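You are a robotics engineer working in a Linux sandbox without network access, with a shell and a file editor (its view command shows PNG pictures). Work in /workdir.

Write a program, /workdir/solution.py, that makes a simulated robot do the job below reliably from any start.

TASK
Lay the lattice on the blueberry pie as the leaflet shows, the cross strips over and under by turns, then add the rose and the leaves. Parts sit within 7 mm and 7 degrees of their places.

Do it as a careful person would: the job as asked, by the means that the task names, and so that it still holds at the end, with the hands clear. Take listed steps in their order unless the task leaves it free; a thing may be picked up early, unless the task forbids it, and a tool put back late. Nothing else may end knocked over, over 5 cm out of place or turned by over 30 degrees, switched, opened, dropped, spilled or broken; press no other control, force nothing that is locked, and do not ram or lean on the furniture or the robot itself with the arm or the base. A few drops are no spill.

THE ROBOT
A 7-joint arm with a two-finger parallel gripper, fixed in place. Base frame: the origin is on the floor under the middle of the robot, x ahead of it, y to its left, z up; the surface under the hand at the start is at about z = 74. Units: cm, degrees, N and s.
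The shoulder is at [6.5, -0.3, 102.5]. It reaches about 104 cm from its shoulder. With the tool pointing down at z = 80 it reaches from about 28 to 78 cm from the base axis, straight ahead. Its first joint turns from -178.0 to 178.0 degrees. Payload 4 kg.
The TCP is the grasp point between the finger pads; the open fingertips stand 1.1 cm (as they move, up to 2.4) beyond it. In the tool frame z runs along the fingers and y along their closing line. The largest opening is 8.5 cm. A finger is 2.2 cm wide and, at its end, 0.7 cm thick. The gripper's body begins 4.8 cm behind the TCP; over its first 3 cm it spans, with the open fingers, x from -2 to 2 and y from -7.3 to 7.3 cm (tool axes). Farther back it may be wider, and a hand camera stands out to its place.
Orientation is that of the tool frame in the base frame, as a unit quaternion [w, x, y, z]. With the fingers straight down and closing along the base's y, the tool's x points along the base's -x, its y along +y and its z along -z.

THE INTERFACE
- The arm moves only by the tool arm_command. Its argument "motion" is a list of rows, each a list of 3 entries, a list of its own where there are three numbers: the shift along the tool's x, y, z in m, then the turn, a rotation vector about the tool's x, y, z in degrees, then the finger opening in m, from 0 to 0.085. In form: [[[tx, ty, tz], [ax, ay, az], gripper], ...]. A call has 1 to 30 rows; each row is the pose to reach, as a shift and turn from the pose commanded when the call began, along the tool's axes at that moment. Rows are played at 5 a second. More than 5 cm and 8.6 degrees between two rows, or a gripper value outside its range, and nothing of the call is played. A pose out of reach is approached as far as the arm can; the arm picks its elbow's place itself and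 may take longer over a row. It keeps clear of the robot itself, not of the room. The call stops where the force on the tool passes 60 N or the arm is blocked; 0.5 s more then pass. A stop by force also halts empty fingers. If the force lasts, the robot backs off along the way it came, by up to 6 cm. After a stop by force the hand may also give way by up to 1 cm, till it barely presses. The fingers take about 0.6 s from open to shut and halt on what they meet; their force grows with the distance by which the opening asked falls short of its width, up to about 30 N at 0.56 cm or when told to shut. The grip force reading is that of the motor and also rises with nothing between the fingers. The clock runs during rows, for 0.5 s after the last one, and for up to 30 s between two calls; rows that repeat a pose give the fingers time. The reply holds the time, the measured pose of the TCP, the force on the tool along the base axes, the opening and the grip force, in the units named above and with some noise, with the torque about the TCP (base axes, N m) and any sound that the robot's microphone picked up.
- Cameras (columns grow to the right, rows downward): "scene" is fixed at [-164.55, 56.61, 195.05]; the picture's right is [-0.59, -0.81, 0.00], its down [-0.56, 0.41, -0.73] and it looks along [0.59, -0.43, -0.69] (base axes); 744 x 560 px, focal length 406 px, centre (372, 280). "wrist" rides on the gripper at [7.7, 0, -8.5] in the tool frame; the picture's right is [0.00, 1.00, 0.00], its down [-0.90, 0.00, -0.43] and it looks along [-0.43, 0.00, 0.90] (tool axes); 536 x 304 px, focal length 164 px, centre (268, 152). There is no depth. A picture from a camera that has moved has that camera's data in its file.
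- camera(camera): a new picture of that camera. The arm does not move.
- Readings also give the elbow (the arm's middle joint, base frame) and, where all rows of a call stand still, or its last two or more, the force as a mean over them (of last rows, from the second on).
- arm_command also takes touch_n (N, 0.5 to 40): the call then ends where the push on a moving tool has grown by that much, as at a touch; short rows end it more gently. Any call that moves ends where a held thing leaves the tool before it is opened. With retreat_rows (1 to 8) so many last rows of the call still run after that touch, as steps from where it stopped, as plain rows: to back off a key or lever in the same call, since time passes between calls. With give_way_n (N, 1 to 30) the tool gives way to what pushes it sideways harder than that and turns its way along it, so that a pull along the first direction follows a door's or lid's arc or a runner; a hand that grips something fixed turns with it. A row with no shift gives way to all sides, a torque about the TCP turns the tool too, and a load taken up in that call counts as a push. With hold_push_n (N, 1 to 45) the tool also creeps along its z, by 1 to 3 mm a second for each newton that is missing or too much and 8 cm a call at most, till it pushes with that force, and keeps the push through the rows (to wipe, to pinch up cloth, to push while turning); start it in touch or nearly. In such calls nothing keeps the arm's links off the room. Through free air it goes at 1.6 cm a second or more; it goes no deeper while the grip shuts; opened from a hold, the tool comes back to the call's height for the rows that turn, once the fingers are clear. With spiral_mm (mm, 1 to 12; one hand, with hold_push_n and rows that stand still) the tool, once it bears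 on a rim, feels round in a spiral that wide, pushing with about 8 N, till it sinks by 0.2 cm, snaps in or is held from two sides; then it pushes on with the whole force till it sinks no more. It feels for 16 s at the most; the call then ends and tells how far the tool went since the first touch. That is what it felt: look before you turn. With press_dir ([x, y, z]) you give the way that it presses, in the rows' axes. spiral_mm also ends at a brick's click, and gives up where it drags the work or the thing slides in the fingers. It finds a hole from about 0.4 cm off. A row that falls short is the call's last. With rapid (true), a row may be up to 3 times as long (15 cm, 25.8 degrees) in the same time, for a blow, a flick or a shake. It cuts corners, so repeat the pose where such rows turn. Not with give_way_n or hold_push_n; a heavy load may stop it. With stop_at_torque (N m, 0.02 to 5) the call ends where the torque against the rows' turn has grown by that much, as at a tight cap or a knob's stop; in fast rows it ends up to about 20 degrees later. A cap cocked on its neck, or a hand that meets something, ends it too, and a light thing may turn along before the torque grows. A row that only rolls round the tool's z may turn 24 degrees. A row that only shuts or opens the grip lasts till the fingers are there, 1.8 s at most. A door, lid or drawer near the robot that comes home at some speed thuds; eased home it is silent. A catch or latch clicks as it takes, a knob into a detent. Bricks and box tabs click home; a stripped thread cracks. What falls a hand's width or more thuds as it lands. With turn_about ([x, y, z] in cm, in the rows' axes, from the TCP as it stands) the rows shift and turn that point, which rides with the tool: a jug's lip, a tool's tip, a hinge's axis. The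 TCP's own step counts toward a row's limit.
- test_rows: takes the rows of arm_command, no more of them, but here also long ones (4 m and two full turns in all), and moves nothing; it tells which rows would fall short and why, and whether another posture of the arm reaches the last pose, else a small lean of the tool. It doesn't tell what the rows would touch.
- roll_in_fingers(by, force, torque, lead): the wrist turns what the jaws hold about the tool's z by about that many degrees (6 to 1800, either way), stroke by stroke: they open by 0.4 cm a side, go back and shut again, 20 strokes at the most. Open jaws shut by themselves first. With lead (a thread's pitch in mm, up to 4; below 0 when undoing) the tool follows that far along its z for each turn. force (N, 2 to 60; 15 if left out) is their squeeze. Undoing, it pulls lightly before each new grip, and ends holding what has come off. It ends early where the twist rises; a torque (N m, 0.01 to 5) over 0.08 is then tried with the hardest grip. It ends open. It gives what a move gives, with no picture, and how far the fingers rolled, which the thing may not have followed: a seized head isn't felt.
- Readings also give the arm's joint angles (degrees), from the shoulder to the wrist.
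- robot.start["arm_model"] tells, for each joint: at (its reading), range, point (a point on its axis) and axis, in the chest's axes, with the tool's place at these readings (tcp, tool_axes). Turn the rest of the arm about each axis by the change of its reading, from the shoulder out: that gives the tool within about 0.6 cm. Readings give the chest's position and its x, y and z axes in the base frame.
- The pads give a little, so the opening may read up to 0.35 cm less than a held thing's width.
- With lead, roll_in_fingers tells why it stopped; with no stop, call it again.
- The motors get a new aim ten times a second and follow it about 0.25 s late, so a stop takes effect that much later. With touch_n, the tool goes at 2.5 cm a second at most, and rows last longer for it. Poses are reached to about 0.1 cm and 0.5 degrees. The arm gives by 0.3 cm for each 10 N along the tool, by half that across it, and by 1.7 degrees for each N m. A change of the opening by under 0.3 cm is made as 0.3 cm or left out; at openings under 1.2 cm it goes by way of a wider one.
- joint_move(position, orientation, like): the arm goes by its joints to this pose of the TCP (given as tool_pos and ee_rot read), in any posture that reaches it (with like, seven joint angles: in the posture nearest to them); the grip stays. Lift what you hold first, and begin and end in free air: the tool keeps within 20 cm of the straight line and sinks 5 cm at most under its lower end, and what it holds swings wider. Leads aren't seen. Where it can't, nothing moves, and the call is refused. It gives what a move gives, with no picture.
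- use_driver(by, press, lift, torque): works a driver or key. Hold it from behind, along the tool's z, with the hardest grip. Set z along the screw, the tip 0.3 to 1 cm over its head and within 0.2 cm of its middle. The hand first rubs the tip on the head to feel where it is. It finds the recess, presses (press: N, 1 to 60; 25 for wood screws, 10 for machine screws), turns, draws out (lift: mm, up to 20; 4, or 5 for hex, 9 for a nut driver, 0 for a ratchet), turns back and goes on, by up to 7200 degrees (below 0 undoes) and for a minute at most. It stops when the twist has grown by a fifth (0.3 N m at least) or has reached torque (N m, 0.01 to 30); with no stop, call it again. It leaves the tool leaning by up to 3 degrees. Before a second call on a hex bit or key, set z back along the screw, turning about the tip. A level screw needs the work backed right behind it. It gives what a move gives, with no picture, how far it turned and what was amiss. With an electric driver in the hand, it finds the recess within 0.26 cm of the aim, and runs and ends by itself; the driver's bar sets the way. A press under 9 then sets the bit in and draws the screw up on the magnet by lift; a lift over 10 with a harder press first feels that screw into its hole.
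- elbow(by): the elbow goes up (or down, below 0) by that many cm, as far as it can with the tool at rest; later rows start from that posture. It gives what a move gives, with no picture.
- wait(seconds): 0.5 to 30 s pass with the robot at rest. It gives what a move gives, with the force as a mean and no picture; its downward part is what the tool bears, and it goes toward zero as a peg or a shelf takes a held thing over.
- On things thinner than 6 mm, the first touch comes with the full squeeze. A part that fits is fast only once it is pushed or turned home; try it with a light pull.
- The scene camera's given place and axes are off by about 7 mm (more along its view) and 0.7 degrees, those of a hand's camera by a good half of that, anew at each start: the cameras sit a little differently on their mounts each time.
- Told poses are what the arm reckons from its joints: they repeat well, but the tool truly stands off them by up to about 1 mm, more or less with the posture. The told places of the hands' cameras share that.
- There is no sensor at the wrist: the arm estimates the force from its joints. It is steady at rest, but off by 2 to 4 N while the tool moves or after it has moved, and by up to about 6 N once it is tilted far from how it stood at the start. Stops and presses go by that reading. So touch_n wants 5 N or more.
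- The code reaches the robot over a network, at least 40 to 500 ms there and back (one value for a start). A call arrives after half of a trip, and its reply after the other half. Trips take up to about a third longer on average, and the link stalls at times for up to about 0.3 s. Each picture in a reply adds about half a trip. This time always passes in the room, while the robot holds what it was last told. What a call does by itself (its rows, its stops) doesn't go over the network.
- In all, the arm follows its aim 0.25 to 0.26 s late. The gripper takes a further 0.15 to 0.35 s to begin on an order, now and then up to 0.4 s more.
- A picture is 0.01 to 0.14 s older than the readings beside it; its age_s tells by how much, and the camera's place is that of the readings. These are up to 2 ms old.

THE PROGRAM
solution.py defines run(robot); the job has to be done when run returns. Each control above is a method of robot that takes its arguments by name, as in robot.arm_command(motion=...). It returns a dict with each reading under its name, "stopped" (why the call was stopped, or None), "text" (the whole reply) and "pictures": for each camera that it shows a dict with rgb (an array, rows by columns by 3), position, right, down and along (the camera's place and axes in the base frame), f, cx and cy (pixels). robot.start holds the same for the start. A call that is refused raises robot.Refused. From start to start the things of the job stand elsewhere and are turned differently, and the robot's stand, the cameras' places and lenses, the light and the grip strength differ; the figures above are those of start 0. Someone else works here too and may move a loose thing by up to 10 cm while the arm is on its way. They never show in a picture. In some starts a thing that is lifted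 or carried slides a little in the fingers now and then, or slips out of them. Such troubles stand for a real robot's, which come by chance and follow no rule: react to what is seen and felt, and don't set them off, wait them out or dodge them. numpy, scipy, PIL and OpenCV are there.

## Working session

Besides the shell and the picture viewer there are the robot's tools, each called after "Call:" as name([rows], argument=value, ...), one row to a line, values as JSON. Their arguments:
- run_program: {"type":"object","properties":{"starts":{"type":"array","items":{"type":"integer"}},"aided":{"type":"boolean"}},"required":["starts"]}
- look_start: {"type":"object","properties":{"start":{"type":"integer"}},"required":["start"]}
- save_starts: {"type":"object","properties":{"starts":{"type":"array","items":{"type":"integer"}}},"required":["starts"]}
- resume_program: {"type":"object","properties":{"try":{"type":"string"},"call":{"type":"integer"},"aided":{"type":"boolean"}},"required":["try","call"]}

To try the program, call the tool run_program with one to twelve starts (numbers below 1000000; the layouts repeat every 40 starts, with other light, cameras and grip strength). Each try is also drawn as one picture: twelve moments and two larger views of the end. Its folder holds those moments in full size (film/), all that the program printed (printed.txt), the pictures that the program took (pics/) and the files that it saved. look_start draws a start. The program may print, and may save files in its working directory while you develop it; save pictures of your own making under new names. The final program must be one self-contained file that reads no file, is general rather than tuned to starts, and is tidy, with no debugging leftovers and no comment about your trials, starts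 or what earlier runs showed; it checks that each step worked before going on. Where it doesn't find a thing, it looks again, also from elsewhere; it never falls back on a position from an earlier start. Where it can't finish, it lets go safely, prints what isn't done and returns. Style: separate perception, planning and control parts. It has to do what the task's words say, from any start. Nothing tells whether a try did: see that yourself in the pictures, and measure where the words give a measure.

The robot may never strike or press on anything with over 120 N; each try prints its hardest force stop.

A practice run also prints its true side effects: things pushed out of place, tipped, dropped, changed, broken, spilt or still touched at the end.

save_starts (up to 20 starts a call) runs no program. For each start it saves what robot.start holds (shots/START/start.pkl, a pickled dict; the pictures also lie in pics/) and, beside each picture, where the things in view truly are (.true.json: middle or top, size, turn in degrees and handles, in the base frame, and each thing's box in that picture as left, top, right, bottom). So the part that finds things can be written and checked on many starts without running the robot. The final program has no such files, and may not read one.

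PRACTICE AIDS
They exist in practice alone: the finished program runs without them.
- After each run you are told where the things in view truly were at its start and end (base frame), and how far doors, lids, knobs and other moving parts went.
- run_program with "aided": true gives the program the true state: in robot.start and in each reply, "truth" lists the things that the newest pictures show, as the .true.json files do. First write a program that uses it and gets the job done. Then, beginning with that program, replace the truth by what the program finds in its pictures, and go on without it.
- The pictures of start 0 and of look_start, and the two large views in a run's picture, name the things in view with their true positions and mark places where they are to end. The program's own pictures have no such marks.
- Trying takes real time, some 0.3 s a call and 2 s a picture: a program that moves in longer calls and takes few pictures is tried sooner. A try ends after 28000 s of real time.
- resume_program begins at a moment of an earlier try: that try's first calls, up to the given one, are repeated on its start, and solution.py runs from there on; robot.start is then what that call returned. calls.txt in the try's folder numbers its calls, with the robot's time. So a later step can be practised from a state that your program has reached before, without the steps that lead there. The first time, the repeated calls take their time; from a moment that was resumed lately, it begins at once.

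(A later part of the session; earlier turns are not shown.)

View /workdir/v/s.png

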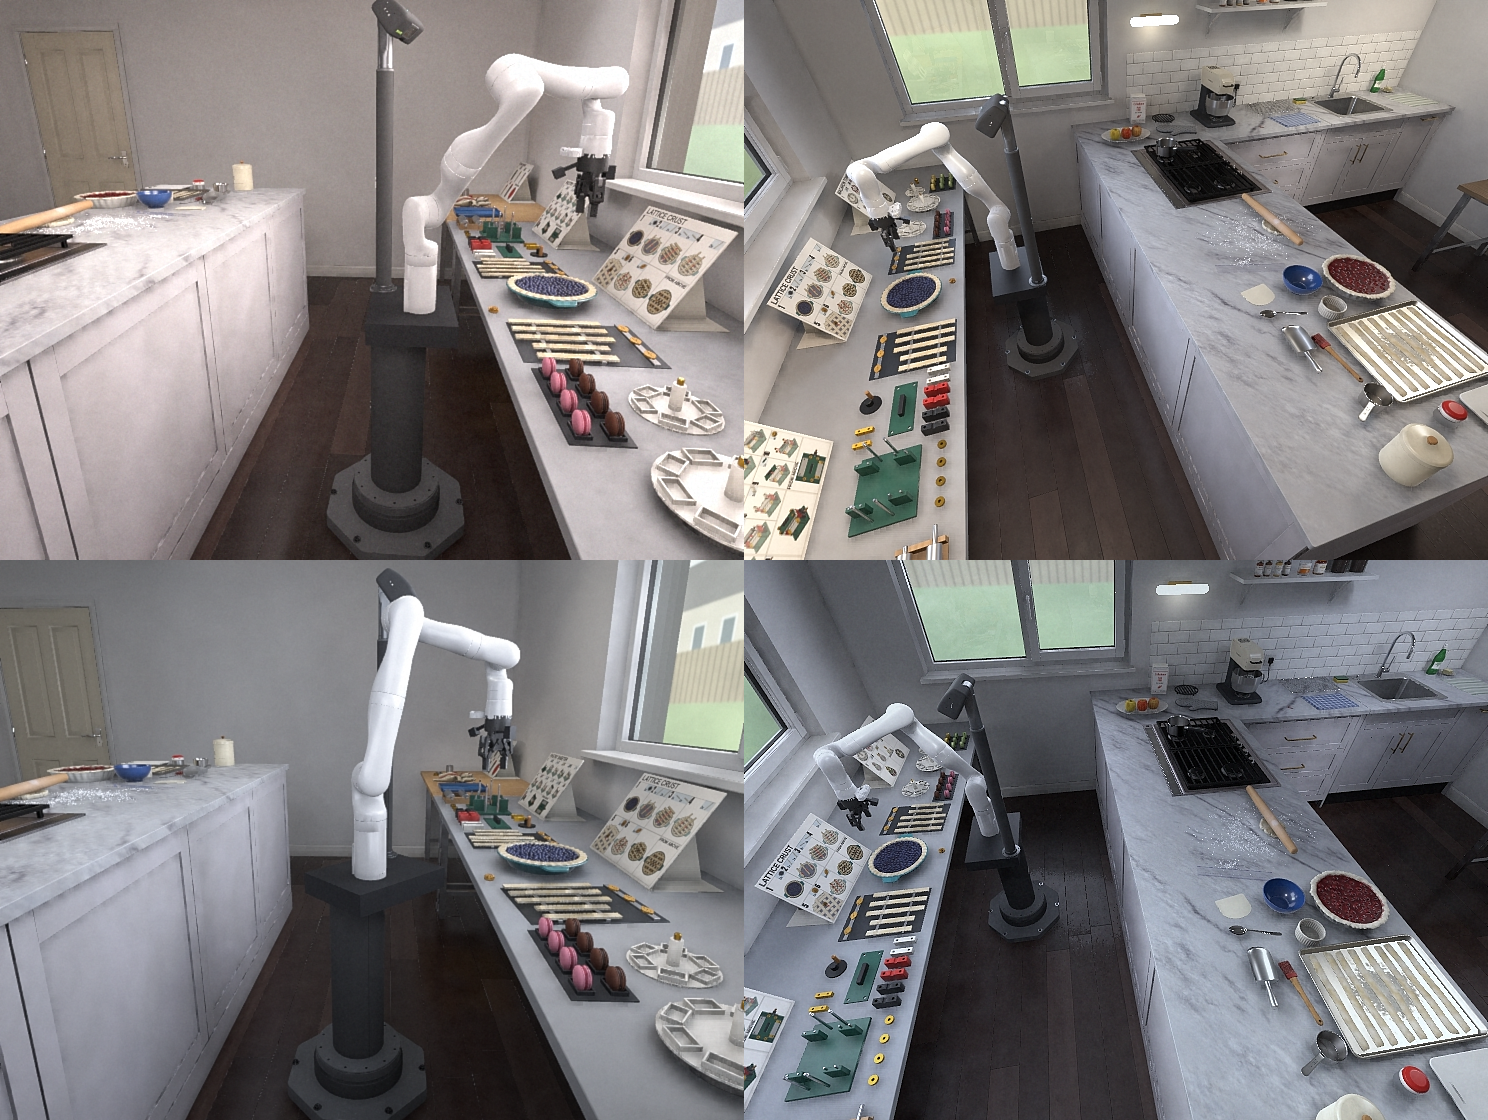

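```bash
cd /workdir; cat > util.py <<'E'
import pickle,json,cv2,numpy as np
def start(i): return pickle.load(open(f'shots/{i}/start.pkl','rb'))
def ray(p,u,v):
    d=np.array(p['along'])+np.array(p['right'])*(u-p['cx'])/p['f']+np.array(p['down'])*(v-p['cy'])/p['f']
    return np.array(p['position']),d
def hit(p,u,v,z):
    o,d=ray(p,u,v); return o+d*(z-o[2])/d[2]
def proj(p,X):
    d=np.asarray(X,float)-p['position']
    z=d@p['along']
    return np.stack([p['cx']+p['f']*(d@p['right'])/z,p['cy']+p['f']*(d@p['down'])/z],-1)
def tri(rays):
    A=np.zeros((3,3));b=np.zeros(3)
    for o,d in rays:
        d=d/np.linalg.norm(d);M=np.eye(3)-np.outer(d,d);A+=M;b+=M@o
    return np.linalg.solve(A,b)
def load(path):
    p=json.load(open(path.replace('.png','.json')))
    p={k:np.array(v) if isinstance(v,list) else v for k,v in p.items()}
    p['rgb']=cv2.imread(path)[...,::-1].copy()
    return p
def warp(p,O,ex,ey,w,h,res,interp=cv2.INTER_CUBIC):
    u,v=np.meshgrid(np.arange(int(w/res))*res,np.arange(int(h/res))*res)
    X=np.asarray(O,float)+u[...,None]*np.asarray(ex,float)+v[...,None]*np.asarray(ey,float)
    q=proj(p,X).astype(np.float32)-0.5
    return cv2.remap(p['rgb'],q[...,0],q[...,1],interp)
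def save(n,rgb): cv2.imwrite(n,np.ascontiguousarray(rgb[...,::-1]) if rgb.ndim==3 else rgb)
E
python3 -c "
from util import *
s=start(5);w=s['pictures']['wrist'];c=s['pictures']['scene']
print(hit(w,203,180,75),hit(w,330,182,75))
print('pie',hit(w,274,114,78),hit(w,238,31,75))
for q in [(68,237),(128,262),(82,345),(22,305)]:
  for z in (75,85,90,95): print(q,z,hit(c,*q,z).round(1))
s=start(3);c=s['pictures']['scene']
for q in [(645,205),(737,230),(660,330),(595,280)]:
  o,d=ray(c,*q)
  for y in (-10,30): print(q,(o+d*(y-o[1])/d[1]).round(1))
"
```

```text
[67.70210689 -7.91152982 75.        ] [68.29354175 27.6961485  75.        ]
pie [48.59743236 11.47427466 78.        ] [33.56107321  4.46201047 75.        ]
(68, 237) 75 [107.2 -56.5  75. ]
(68, 237) 85 [ 98.3 -39.2  85. ]
(68, 237) 90 [ 93.8 -30.6  90. ]
(68, 237) 95 [ 89.3 -22.   95. ]
(128, 262) 75 [ 71.7 -22.5  75. ]
(128, 262) 85 [65.6 -8.  85. ]
(128, 262) 90 [62.6 -0.7 90. ]
(128, 262) 95 [59.5  6.5 95. ]
(82, 345) 75 [81.3 30.5 75. ]
(82, 345) 85 [74.5 40.7 85. ]
(82, 345) 90 [71.  45.9 90. ]
(82, 345) 95 [67.6 51.  95. ]
(22, 305) 75 [113.   -3.3  75. ]
(22, 305) 85 [103.6   9.7  85. ]
(22, 305) 90 [98.9 16.2 90. ]
(22, 305) 95 [94.2 22.7 95. ]
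(645, 205) [ 61.7 -10.  107.8]
(645, 205) [ 81.5  30.  102.2]
(737, 230) [ 84.7 -10.  101.9]
(737, 230) [112.1  30.   94.3]
(660, 330) [ 71.2 -10.   74.6]
(660, 330) [94.1 30.  57.9]
(595, 280) [ 52.4 -10.   88.2]
(595, 280) [69.1 30.  76.1]
```

```bash
cd /workdir; cat > ctl0.py <<'E'
import numpy as np, pickle
from scipy.spatial.transform import Rotation as Rot
def down(yaw,tilt=0):
    return Rot.from_euler('z',yaw,degrees=True)*Rot.from_euler('y',180-tilt,degrees=True)
class Arm:
    def __init__(s,robot):
        s.r=robot; s.take(robot.start); s.g=8.5
    def take(s,r):
        s.last=r
        if 'tool_pos' in r:
            s.p=np.array(r['tool_pos'],float); q=r['ee_rot']; s.R=Rot.from_quat([q[1],q[2],q[3],q[0]])
        return r
    def go(s,p,R=None,g=None,step=4.0,**kw):
        R=s.R if R is None else R
        if g is not None: s.g=g
        p=np.array(p,float)
        while True:
            d=s.R.inv().apply(p-s.p); a=np.degrees((s.R.inv()*R).as_rotvec())
            n=max(1,int(np.ceil(max(np.linalg.norm(d)/step,np.linalg.norm(a)/8))))
            rows=[[list(d*k/n/100),list(a*k/n),s.g/100] for k in range(1,min(n,30)+1)]
            r=s.take(s.r.arm_command(motion=rows,**kw))
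            if n<=30 or r['stopped']: return r
    def pic(s):
        return s.r.camera(camera='wrist')['pictures']['wrist']
E
cat ctl0.py > solution.py; cat >> solution.py <<'E'
def run(robot):
    a=Arm(robot)
    r=a.go([45,10,104],down(0)); print(r['text'],r.keys(),list(r['pictures']))
    n=np.array([-0.88,0,0.47]); up=np.array([0.47,0,0.88]); B=np.array([69,0,75.5])
    R=down(0,40)
    pics=[]
    def at(y,h,d):
        cam=B+up*h+n*d+[0,y,0]
        r=a.go(cam-R.apply([7.7,0,-8.5]),R); print(r['text'])
        pics.append(r['pictures'].get('wrist') or a.pic())
    at(10,20,28)
    for y in (24,15,5,-4): at(y,23,17)
    for y in (-4,5,15,24): at(y,12,17)
    pickle.dump(pics,open('pics.pkl','wb'))
E
```

```text
(no output)
```

Call:
run_program(starts=[5], aided=true)

```text
start 5: the program ran to its end; ended at 20 s after 19 calls; force stops 0; side effects: none; picture: runs/003_start5/film.png
truly, at the start (base frame, cm): short frozen strip middle [45.6, -30.9, 75.2], turned -2.0 degrees; long frozen strip middle [45.9, -20.9, 75.2], turned -2.0 degrees; short frozen strip middle [45.8, -25.9, 75.2], turned -2.0 degrees; short frozen strip middle [44.9, 52.7, 75.2], turned -1.0 degrees; long frozen strip middle [46.1, -15.9, 75.2], turned -2.0 degrees; long frozen strip middle [46.2, -10.9, 75.2], turned -2.0 degrees; long frozen strip middle [44.8, 42.7, 75.2], turned -1.0 degrees; short frozen strip middle [44.8, 47.7, 75.2], turned -1.0 degrees; long frozen strip middle [44.7, 37.7, 75.2], turned -1.0 degrees; long frozen strip middle [44.7, 32.7, 75.2], turned -1.0 degrees; pastry leaf middle [61.6, 50.0, 75.2], turned -91.0 degrees; pastry leaf middle [61.6, 42.6, 75.2], turned -91.0 degrees; pastry leaf middle [61.5, 35.2, 75.2],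 turned -91.0 degrees; pastry leaf middle [62.9, -13.9, 75.2], turned -92.0 degrees; pastry leaf middle [62.7, -21.3, 75.2], turned -92.0 degrees; pastry leaf middle [62.5, -28.7, 75.2], turned -92.0 degrees
truly, at the end (base frame, cm): short frozen strip middle [45.6, -30.9, 75.2], turned -2.0 degrees; long frozen strip middle [45.9, -20.9, 75.2], turned -2.0 degrees; short frozen strip middle [45.8, -25.9, 75.2], turned -2.0 degrees; short frozen strip middle [44.9, 52.7, 75.2], turned -1.0 degrees; long frozen strip middle [46.1, -15.9, 75.2], turned -2.0 degrees; long frozen strip middle [46.2, -10.9, 75.2], turned -2.0 degrees; long frozen strip middle [44.8, 42.7, 75.2], turned -1.0 degrees; short frozen strip middle [44.8, 47.7, 75.2], turned -1.0 degrees; long frozen strip middle [44.7, 37.7, 75.2], turned -1.0 degrees; long frozen strip middle [44.7, 32.7, 75.2], turned -1.0 degrees; pastry leaf middle [61.6, 50.0, 75.2], turned -91.0 degrees; pastry leaf middle [61.6, 42.6, 75.2], turned -91.0 degrees; pastry leaf middle [61.5, 35.2, 75.2], turned -91.0 degrees; pastry rose middle [34.5, 5.0, 74.7], turned -82.0 degrees; pie leaflet middle [84.5, 8.9, 87.3], turned -95.0 degrees; blueberry pie middle [51.5, 11.5, 76.4], turned -90.0 degrees
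0.003]
ft_force: [-0.7, 2.0, -0.6]
wrist_torque: [-0.31, -0.24, -0.4]
gripper_width: 8.52
grasp_force: 0.0
joint angles: [-15.5, 36.2, -36.7, 81.4, 49.2, 35.2, 139.2]
elbow: [29.51, -7.18, 136.7]
joints allow a turn about the tool's z of: [360.0, -40.0]
chest position: [0.0, 0.0, 102.48]
chest axes: [[1.0, -0.0001, 0.0], [0.0001, 1.0, -0.0001], [0.0, 0.0001, 1.0]]
time_s: 11.0
tool_pos: [76.27, -3.85, 102.22]
ee_rot: [0.344, 0.0, 0.939, 0.0]
ft_force: [-1.1, 0.2, -0.1]
wrist_torque: [-0.1, -0.21, -0.14]
gripper_width: 8.52
grasp_force: 0.1
joint angles: [-28.6, 37.6, -42.2, 81.7, 45.3, 33.0, 150.9]
elbow: [27.91, -12.69, 136.11]
joints allow a turn about the tool's z of: [360.0, -30.0]
chest position: [0.0, 0.0, 102.48]
chest axes: [[1.0, 0.0, 0.0], [0.0, 1.0, 0.0], [0.0, 0.0, 1.0]]
time_s: 13.3
tool_pos: [71.01, -4.1, 92.36]
ee_rot: [0.34, 0.001, 0.94, 0.0]
ft_force: [0.0, 1.5, 1.7]
wrist_torque: [-0.24, 0.06, -0.17]
gripper_width: 8.52
grasp_force: 0.1
joint angles: [-21.4, 35.3, -24.2, 100.5, 57.3, 11.4, 133.0]
elbow: [28.21, -9.4, 136.98]
joints allow a turn about the tool's z of: [360.0, -60.0]
chest position: [0.0, 0.0, 102.48]
chest axes: [[1.0, 0.0, 0.0], [0.0, 1.0, 0.0], [0.0, 0.0, 1.0]]
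time_s: 15.7
tool_pos: [70.98, 4.98, 92.46]
ee_rot: [0.34, 0.001, 0.94, 0.0]
ft_force: [-0.7, 0.8, 0.0]
wrist_torque: [-0.21, -0.17, -0.18]
gripper_width: 8.52
grasp_force: 0.0
joint angles: [-3.0, 33.6, -13.5, 100.6, 60.1, 12.6, 118.8]
elbow: [29.1, -1.79, 137.6]
joints allow a turn about the tool's z of: [360.0, -70.0]
chest position: [0.0, 0.0, 102.48]
chest axes: [[1.0, 0.0, 0.0], [0.0, 1.0, 0.0], [0.0, 0.0, 1.0]]
time_s: 17.4
tool_pos: [70.96, 14.99, 92.46]
ee_rot: [0.342, -0.002, 0.94, -0.003]
ft_force: [-1.2, -0.3, 0.7]
wrist_torque: [-0.03, -0.05, 0.03]
gripper_width: 8.52
grasp_force: 0.0
joint angles: [12.5, 35.3, -8.9, 96.5, 61.7, 19.2, 107.9]
elbow: [29.8, 4.71, 136.91]
joints allow a turn about the tool's z of: [360.0, -80.0]
chest position: [0.0, 0.0, 102.48]
chest axes: [[1.0, 0.0001, 0.0], [-0.0001, 1.0, 0.0], [0.0, 0.0, 1.0]]
time_s: 19.8
tool_pos: [71.09, 23.99, 92.63]
ee_rot: [0.344, -0.001, 0.939, 0.002]
ft_force: [-0.8, 0.3, -0.2]
wrist_torque: [-0.12, -0.24, -0.23]
gripper_width: 8.52
grasp_force: 0.1
joint angles: [21.6, 39.0, -10.1, 88.9, 59.9, 27.4, 104.0]
elbow: [30.81, 9.19, 135.21]
joints allow a turn about the tool's z of: [360.0, -80.0]
chest position: [0.0, 0.0, 102.48]
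chest axes: [[1.0, 0.0, 0.0], [0.0, 1.0, 0.0], [0.0, 0.0, 1.0]]
```

```bash
cd /workdir; ls runs/003_start5 runs/003_start5/*/; head -30 runs/003_start5/printed.txt; cat runs/003_start5/calls.txt | head -8
```

```text
runs/003_start5:
calls.txt
film
film.png
pics
pics.pkl
printed.txt
solution.py

runs/003_start5/film/:
00_0s.png
01_0s.png
02_5s.png
03_5s.png
04_5s.png
05_11s.png
06_11s.png
07_17s.png
08_17s.png
09_17s.png
10_20s.png
11_20s.png

runs/003_start5/pics/:
000_scene.json
000_scene.png
000_wrist.json
000_wrist.png
003_wrist.json
003_wrist.png
006_wrist.json
006_wrist.png
008_wrist.json
008_wrist.png
010_wrist.json
010_wrist.png
013_wrist.json
013_wrist.png
015_wrist.json
015_wrist.png
017_wrist.json
017_wrist.png
020_wrist.json
020_wrist.png
022_wrist.json
022_wrist.png
time_s: 1.3
tool_pos: [44.98, 9.96, 103.99]
ee_rot: [0.0, -0.002, 1.0, 0.0]
ft_force: [-0.3, 0.6, 1.9]
wrist_torque: [-0.06, -0.14, -0.12]
gripper_width: 8.52
grasp_force: 0.0
joint angles: [-22.4, 20.5, -51.0, 90.6, 16.3, 76.6, 149.6]
elbow: [18.91, -6.18, 142.1]
joints allow a turn about the tool's z of: [340.0, -70.0]
chest position: [0.0, 0.0, 102.48]
chest axes: [[1.0, 0.0, 0.0], [0.0, 1.0, 0.0], [0.0, 0.0, 1.0]] dict_keys(['stopped', 'text', 'time_s', 'tool_pos', 'ee_rot', 'ft_force', 'wrist_torque', 'gripper_width', 'grasp_force', 'joint angles', 'elbow', "joints allow a turn about the tool's z of", 'chest position', 'chest axes', 'truth', 'pictures']) []
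time_s: 3.3
tool_pos: [65.14, 9.98, 104.66]
ee_rot: [0.341, 0.002, 0.94, -0.001]
ft_force: [-0.9, 0.5, -0.3]
wrist_torque: [-0.14, -0.32, -0.15]
gripper_width: 8.52
grasp_force: 0.1
joint angles: [-12.4, 21.4, -36.3, 98.6, 47.7, 32.8, 128.2]
elbow: [20.5, -3.9, 141.81]
joints allow a turn about the tool's z of: [360.0, -60.0]
chest position: [0.0, 0.0, 102.48]
chest axes: [[1.0, 0.0, 0.0], [0.0, 1.0, 0.0], [0.0, 0.0, 1.0]]
time_s: 5.3
tool_pos: [76.32, 23.93, 102.21]
ee_rot: [0.34, 0.003, 0.94, -0.002]
ft_force: [-0.1, -0.3, 0.0]
wrist_torque: [-0.05, -0.13, -0.13]
gripper_width: 8.52
1 1.3 s arm_command
2 3.3 s arm_command
3 3.5 s camera
4 5.3 s arm_command
5 5.5 s camera
6 6.9 s arm_command
7 7.1 s camera
8 8.7 s arm_command
```

View /workdir/runs/003_start5/film.png

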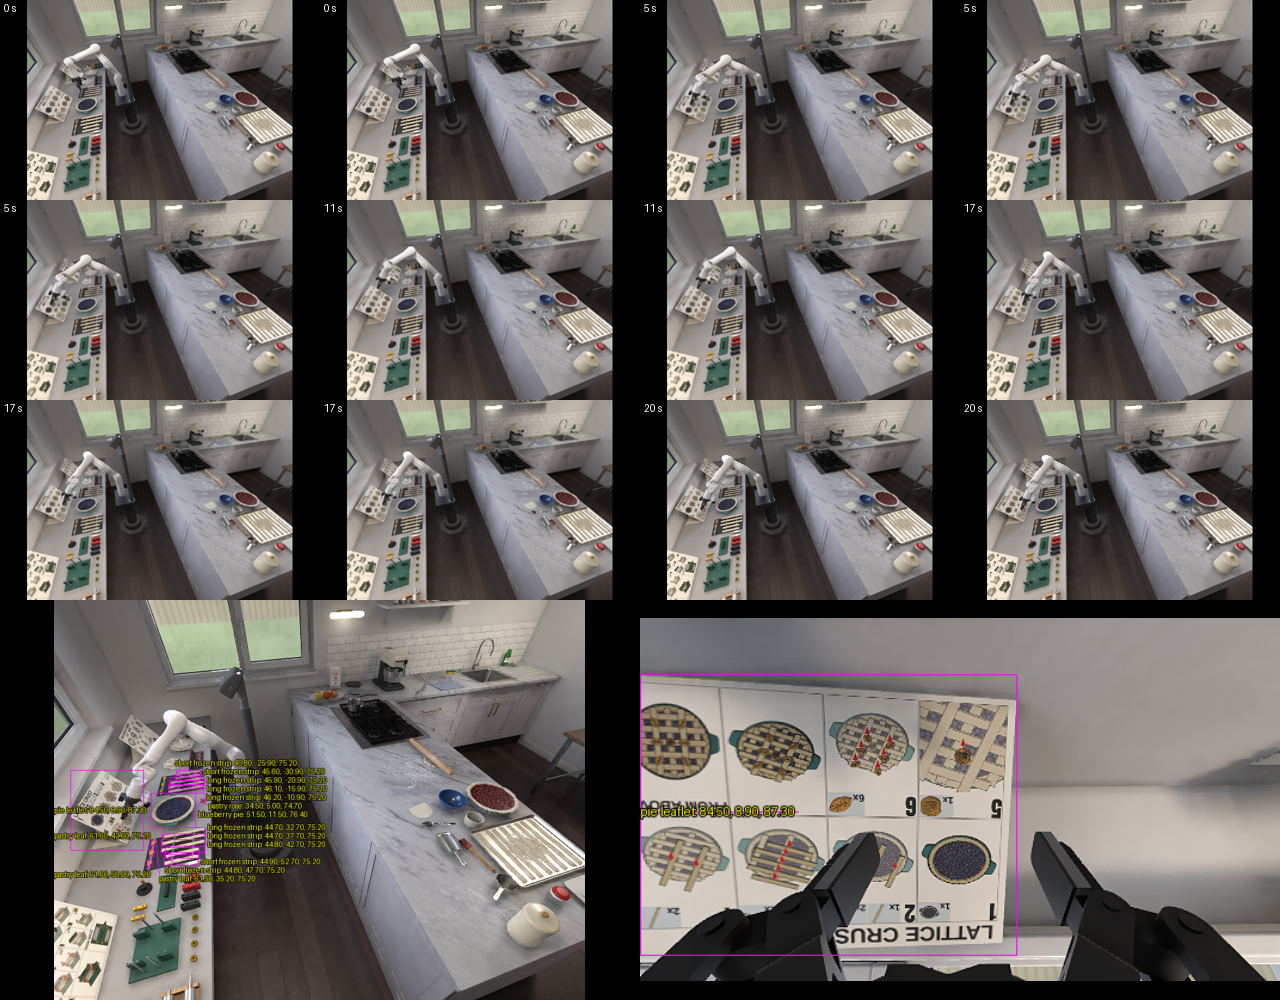

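```bash
cd /workdir; cat > t1.py <<'E'
from util import *
P=pickle.load(open('runs/003_start5/pics.pkl','rb'))
save('v/a.png',np.vstack([np.hstack([P[r*3+c]['rgb'] for c in range(3)]) for r in range(3)]))
for p in P: print(p['position'],p.keys())
E
python3 t1.py
```

```text
[ 53.85  10.06 106.04] dict_keys(['position', 'right', 'down', 'along', 'f', 'cx', 'cy', 'age_s', 'rgb'])
[ 64.99  24.05 103.57] dict_keys(['position', 'right', 'down', 'along', 'f', 'cx', 'cy', 'age_s', 'rgb'])
[ 64.9   14.87 103.5 ] dict_keys(['position', 'right', 'down', 'along', 'f', 'cx', 'cy', 'age_s', 'rgb'])
[ 64.99   4.99 103.63] dict_keys(['position', 'right', 'down', 'along', 'f', 'cx', 'cy', 'age_s', 'rgb'])
[ 65.    -3.82 103.52] dict_keys(['position', 'right', 'down', 'along', 'f', 'cx', 'cy', 'age_s', 'rgb'])
[59.75 -4.07 93.75] dict_keys(['position', 'right', 'down', 'along', 'f', 'cx', 'cy', 'age_s', 'rgb'])
[59.71  5.   93.85] dict_keys(['position', 'right', 'down', 'along', 'f', 'cx', 'cy', 'age_s', 'rgb'])
[59.71 14.96 93.81] dict_keys(['position', 'right', 'down', 'along', 'f', 'cx', 'cy', 'age_s', 'rgb'])
[59.79 23.98 93.95] dict_keys(['position', 'right', 'down', 'along', 'f', 'cx', 'cy', 'age_s', 'rgb'])
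```

View /workdir/v/a.png

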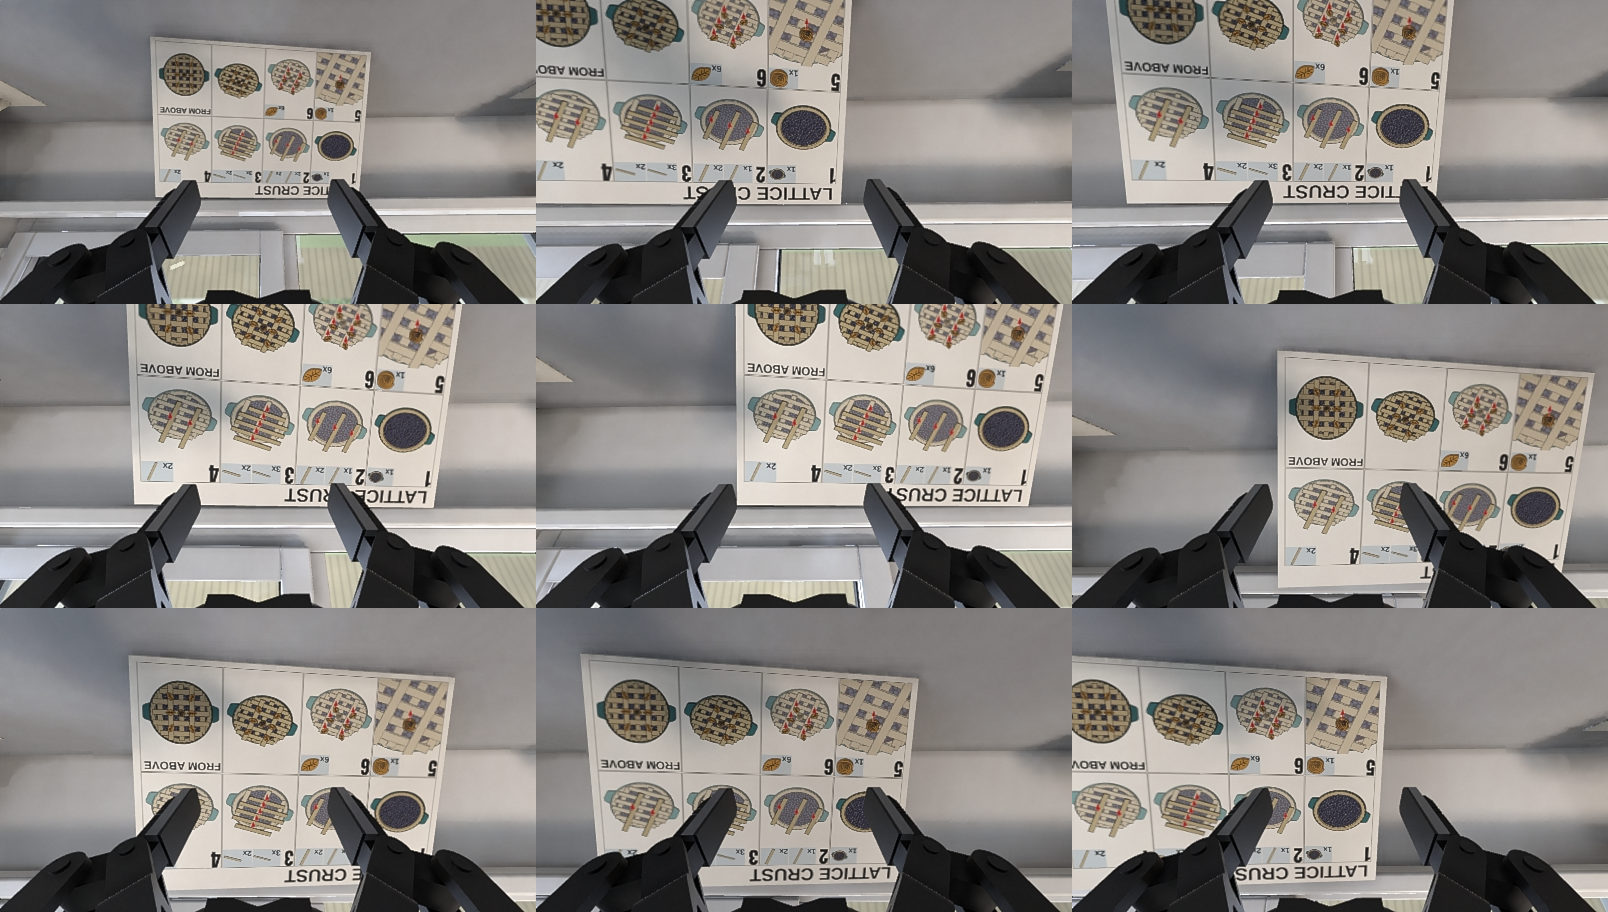

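```bash
cd /workdir; cat > t1.py <<'E'
from util import *
P=pickle.load(open('runs/003_start5/pics.pkl','rb'))
BR=tri([ray(P[0],151,37),ray(P[5],1278-1072,351-304),ray(P[6],129,655-608),ray(P[7],581-536,654-608)])
BL=tri([ray(P[0],371,52),ray(P[5],1594-1072,373-304),ray(P[6],455,678-608),ray(P[7],919-536,678-608),ray(P[8],1387-1072,677-608)])
TR=tri([ray(P[2],1127-1072,203),ray(P[3],135,504-304),ray(P[4],737-536,505-304),ray(P[5],1279-1072,587-304)])
TL=tri([ray(P[1],842-536,203),ray(P[3],433,507-304),ray(P[4],1028-536,506-304),ray(P[8],1375-1072,879-608)])
print(BR,BL,TR,TL,np.linalg.norm(BR-BL),np.linalg.norm(BR-TR))
ex=(BR-BL)/np.linalg.norm(BR-BL); ey=(BL+BR-TL-TR); ey-=ex*(ey@ex); ey/=np.linalg.norm(ey)
print(ex,ey,np.cross(ey,ex))
save('v/a.png',warp(P[6],TL,ex,ey,44,32,0.03))
E
python3 t1.py
```

```text
[ 72.0092649  -11.27057128  74.67292909] [75.31081082 30.48236142 74.36632209] [ 86.97287446 -12.42051328 100.58683938] [ 90.3046244   29.48053933 100.29010461] 41.88438374792472 29.94599680025304
[-0.07882522 -0.99686157  0.00732032] [-0.50025578  0.03320314 -0.86524084] [-0.86228228  0.07186483  0.50130301]
```

View /workdir/v/a.png

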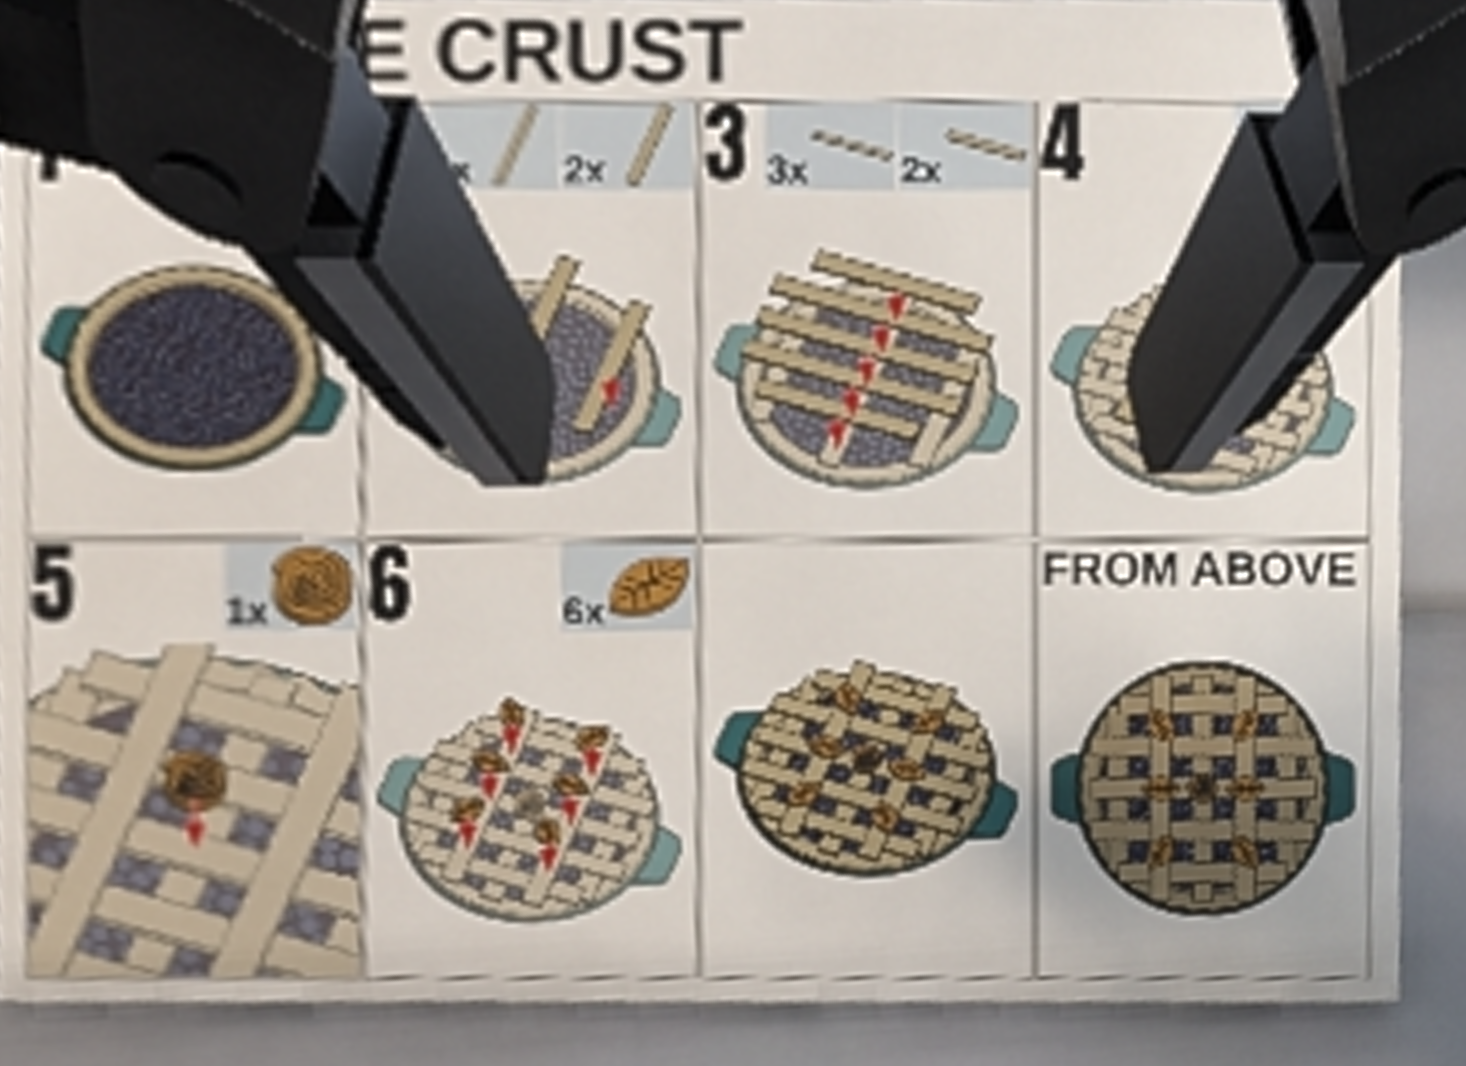

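```bash
cd /workdir; cat ctl0.py > solution.py; cat >> solution.py <<'E'
def run(robot):
    a=Arm(robot)
    TL=np.array([90.3,29.45,100.35]); ex=np.array([-0.0788,-0.9969,0.0]); ey=np.array([-0.4985,0.039,-0.866]); n=np.cross(ey,ex)
    R=down(-4.5,60)
    pics=[]
    truth={}
    def shot():
        r=robot.camera(camera='wrist'); pics.append(r['pictures']['wrist'])
        for t in r['truth']: truth[t['name']]=t
    def at(u,v,d):
        cam=TL+ex*u+ey*v+n*d
        r=a.go(cam-R.apply([7.7,0,-8.5]),R); r=a.go(cam-R.apply([7.7,0,-8.5]),R);print(r['stopped'],r['tool_pos'],r['ft_force'])
        shot()
    a.go([62,15,104],down(0,30))
    at(16,11,20)
    for u in (16,26,36): at(u,11,11.8)
    for du,dv in ((0,0),(.3,.2),(-.4,.5),(0.5,-0.5),(-1,-1),(1,1)): at(36+du,23+dv,11.5)
    for u in (26,16,6): at(u,23,11.8)
    at(20,20,20)
    a.go([55,11,100],down(0,30))
    for p,R in (([55,11.5,90],down(0,-15)),([44,11.5,86],down(0,25)),([38,5,80],down(0,0)),([50,-20,88],down(0,-15)),([63,-21,80],down(0,0)),([47,-11,81],down(0,0)),([42,-21,81],down(0,25)),([45,-8,83],down(-90,25))):
        a.go([a.p[0],a.p[1],max(a.p[2],90)]); a.go([p[0],p[1],max(p[2],90)],R); r=a.go(p,R); print(r['stopped'],r['tool_pos'],r['joint angles']); shot()
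    for t in truth.values(): print(t)
    pickle.dump(pics,open('pics.pkl','wb'))
E
```

```text
(no output)
```

Call:
run_program(starts=[5], aided=true)

```text
start 5: the program ran to its end; ended at 78 s after 76 calls; force stops 0; side effects: none; picture: runs/004_start5/film.png
truly, at the start (base frame, cm): short frozen strip middle [45.6, -30.9, 75.2], turned -2.0 degrees; long frozen strip middle [45.9, -20.9, 75.2], turned -2.0 degrees; short frozen strip middle [45.8, -25.9, 75.2], turned -2.0 degrees; short frozen strip middle [44.9, 52.7, 75.2], turned -1.0 degrees; long frozen strip middle [46.1, -15.9, 75.2], turned -2.0 degrees; long frozen strip middle [46.2, -10.9, 75.2], turned -2.0 degrees; long frozen strip middle [44.8, 42.7, 75.2], turned -1.0 degrees; short frozen strip middle [44.8, 47.7, 75.2], turned -1.0 degrees; long frozen strip middle [44.7, 37.7, 75.2], turned -1.0 degrees; long frozen strip middle [44.7, 32.7, 75.2], turned -1.0 degrees; pastry leaf middle [61.6, 50.0, 75.2], turned -91.0 degrees; pastry leaf middle [61.6, 42.6, 75.2], turned -91.0 degrees; pastry leaf middle [61.5, 35.2, 75.2], turned -91.0 degrees; pastry leaf middle [62.9, -13.9, 75.2], turned -92.0 degrees; pastry leaf middle [62.7, -21.3, 75.2], turned -92.0 degrees; pastry leaf middle [62.5, -28.7, 75.2], turned -92.0 degrees
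truly, at the end (base frame, cm): short frozen strip middle [45.6, -30.9, 75.2], turned -2.0 degrees; long frozen strip middle [45.9, -20.9, 75.2], turned -2.0 degrees; short frozen strip middle [45.8, -25.9, 75.2], turned -2.0 degrees; short frozen strip middle [44.9, 52.7, 75.2], turned -1.0 degrees; long frozen strip middle [46.1, -15.9, 75.2], turned -2.0 degrees; long frozen strip middle [46.2, -10.9, 75.2], turned -2.0 degrees; long frozen strip middle [44.8, 42.7, 75.2], turned -1.0 degrees; short frozen strip middle [44.8, 47.7, 75.2], turned -1.0 degrees; long frozen strip middle [44.7, 37.7, 75.2], turned -1.0 degrees; long frozen strip middle [44.7, 32.7, 75.2], turned -1.0 degrees; pastry leaf middle [61.6, 50.0, 75.2], turned -91.0 degrees; pastry leaf middle [61.6, 42.6, 75.2], turned -91.0 degrees; pastry leaf middle [61.5, 35.2, 75.2], turned -91.0 degrees; pastry leaf middle [62.9, -13.9, 75.2], turned -92.0 degrees; pastry leaf middle [62.7, -21.3, 75.2], turned -92.0 degrees; pastry rose middle [34.5, 5.0, 74.7], turned -82.0 degrees
None [77.36, 14.43, 103.2] [-0.2, 1.3, -1.3]
None [84.53, 13.92, 99.19] [-0.4, 0.9, -1.2]
None [83.75, 3.7, 99.12] [-0.8, 2.0, -1.3]
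None [82.97, -6.21, 99.17] [-0.7, 2.2, -0.3]
None [77.24, -5.64, 88.58] [-0.5, 0.7, 0.3]
None [77.13, -5.95, 88.49] [-0.8, 0.4, -0.3]
None [77.0, -5.25, 88.13] [-0.6, 0.5, -0.6]
None [77.38, -6.2, 88.98] [-0.5, 0.8, -2.3]
None [77.71, -4.68, 89.46] [-1.0, 0.5, -1.6]
None [76.67, -6.65, 87.8] [0.1, 0.1, -0.4]
None [77.75, 4.37, 88.75] [-1.7, 1.1, -0.6]
None [78.49, 14.44, 88.71] [-1.8, 0.0, -0.6]
None [79.41, 24.28, 88.79] [-1.4, 1.3, -1.3]
None [72.66, 10.8, 95.5] [-0.9, 0.8, -1.2]
None [55.0, 11.43, 89.94] [-13.4, 56.6, -57.6, 68.3, 36.4, 89.2, 140.9]
None [44.07, 11.59, 85.93] [-1.0, 22.8, -32.2, 134.1, 83.7, 22.9, 74.8]
None [37.97, 4.95, 79.94] [-25.3, 38.3, -48.0, 126.8, 50.3, 37.1, 120.3]
None [49.96, -20.01, 88.04] [-46.3, 53.3, -52.6, 76.5, 40.8, 85.2, 171.8]
None [63.04, -21.01, 80.0] [-41.7, 64.1, -51.4, 66.7, 48.6, 69.7, 171.8]
None [46.94, -11.02, 80.92] [-49.0, 48.0, -53.8, 107.7, 49.7, 51.9, 150.2]
None [42.04, -21.01, 80.93] [-75.9, 40.3, -46.4, 130.0, 91.0, 11.3, 132.9]
None [45.04, -8.08, 83.02] [0.3, 33.6, -9.7, 115.0, 44.7, 45.7, 45.9]
{'name': 'short frozen strip', 'centre': [44.8, 47.7, 75.2], 'size': [17.5, 2.2, 0.5], 'yaw': -1.0, 'tilt': 0, 'foot_top_z': [75.0, 75.5]}
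{'name': 'long frozen strip', 'centre': [44.7, 32.7, 75.2], 'size': [23.5, 2.2, 0.5], 'yaw': -1.0, 'tilt': 0, 'foot_top_z': [75.0, 75.5]}
{'name': 'pastry leaf', 'centre': [62.7, -21.3, 75.2], 'size': [4.2, 2.4, 0.5], 'yaw': -92.0, 'tilt': 0, 'foot_top_z': [75.0, 75.5]}
{'name': 'pastry rose', 'centre': [34.5, 5.0, 74.7], 'size': [3.0, 3.0, 1.4], 'yaw': -82.0, 'tilt': 0, 'foot_top_z': [74.0, 75.4]}
{'name': 'pie leaflet', 'centre': [84.5, 8.9, 87.3], 'size': [42.0, 19.3, 26.5], 'yaw': -95.0, 'tilt': 0, 'foot_top_z': [74.0, 100.5]}
{'name': 'blueberry pie', 'centre': [51.5, 11.5, 76.4], 'size': [31.6, 26.2, 4.8], 'yaw': -90.0, 'tilt': 0, 'foot_top_z': [74.0, 78.8]}
{'name': 'freezer rack', 'centre': [49.7, -21.0, 74.5], 'size': [23.2, 32.0, 1.0], 'yaw': -92.0, 'tilt': 0, 'foot_top_z': [74.0, 75.0]}
```

```bash
cd /workdir; cat > t1.py <<'E'
from util import *
P=pickle.load(open('runs/004_start5/pics.pkl','rb'))
TL=np.array([90.3,29.45,100.35]); ex=np.array([-0.0788,-0.9969,0.0]); ey=np.array([-0.4985,0.039,-0.866])
T=[]
for k,(u,v) in [(1,(16,10)),(2,(26,10)),(3,(36,10)),(12,(6,23)),(11,(16,23)),(10,(26,23))]:
    T.append(warp(P[k],TL+ex*(u-5.5)+ey*(v-7),ex,ey,11,14,0.022))
save('v/a.png',np.vstack([np.hstack(T[:3]),np.hstack(T[3:])]))
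# stack
ims=[warp(P[k],TL+ex*31+ey*18.5,ex,ey,10.2,10.2,0.01).astype(np.float32) for k in range(4,10)]
ref=ims[0].mean(2);acc=ims[0].copy()
for im in ims[1:]:
    W=np.eye(2,3,dtype=np.float32)
    _,W=cv2.findTransformECC(ref,im.mean(2),W,cv2.MOTION_AFFINE,(3,100,1e-6),None,15)
    acc+=cv2.warpAffine(im,W,ref.shape[::-1],flags=cv2.INTER_CUBIC|cv2.WARP_INVERSE_MAP,borderMode=cv2.BORDER_REPLICATE)
acc/=6
np.save('above.npy',acc)
sh=acc+1.0*(acc-cv2.GaussianBlur(acc,(0,0),5))
save('v/b.png',np.clip(sh*1.3,0,255).astype(np.uint8))
save('v/c.png',cv2.resize(np.vstack([np.hstack([P[14+r*2+c]['rgb'] for c in range(2)]) for r in range(4)]),None,fx=1.4,fy=1.4,interpolation=cv2.INTER_CUBIC))
E
python3 t1.py
```

```text
(no output)
```

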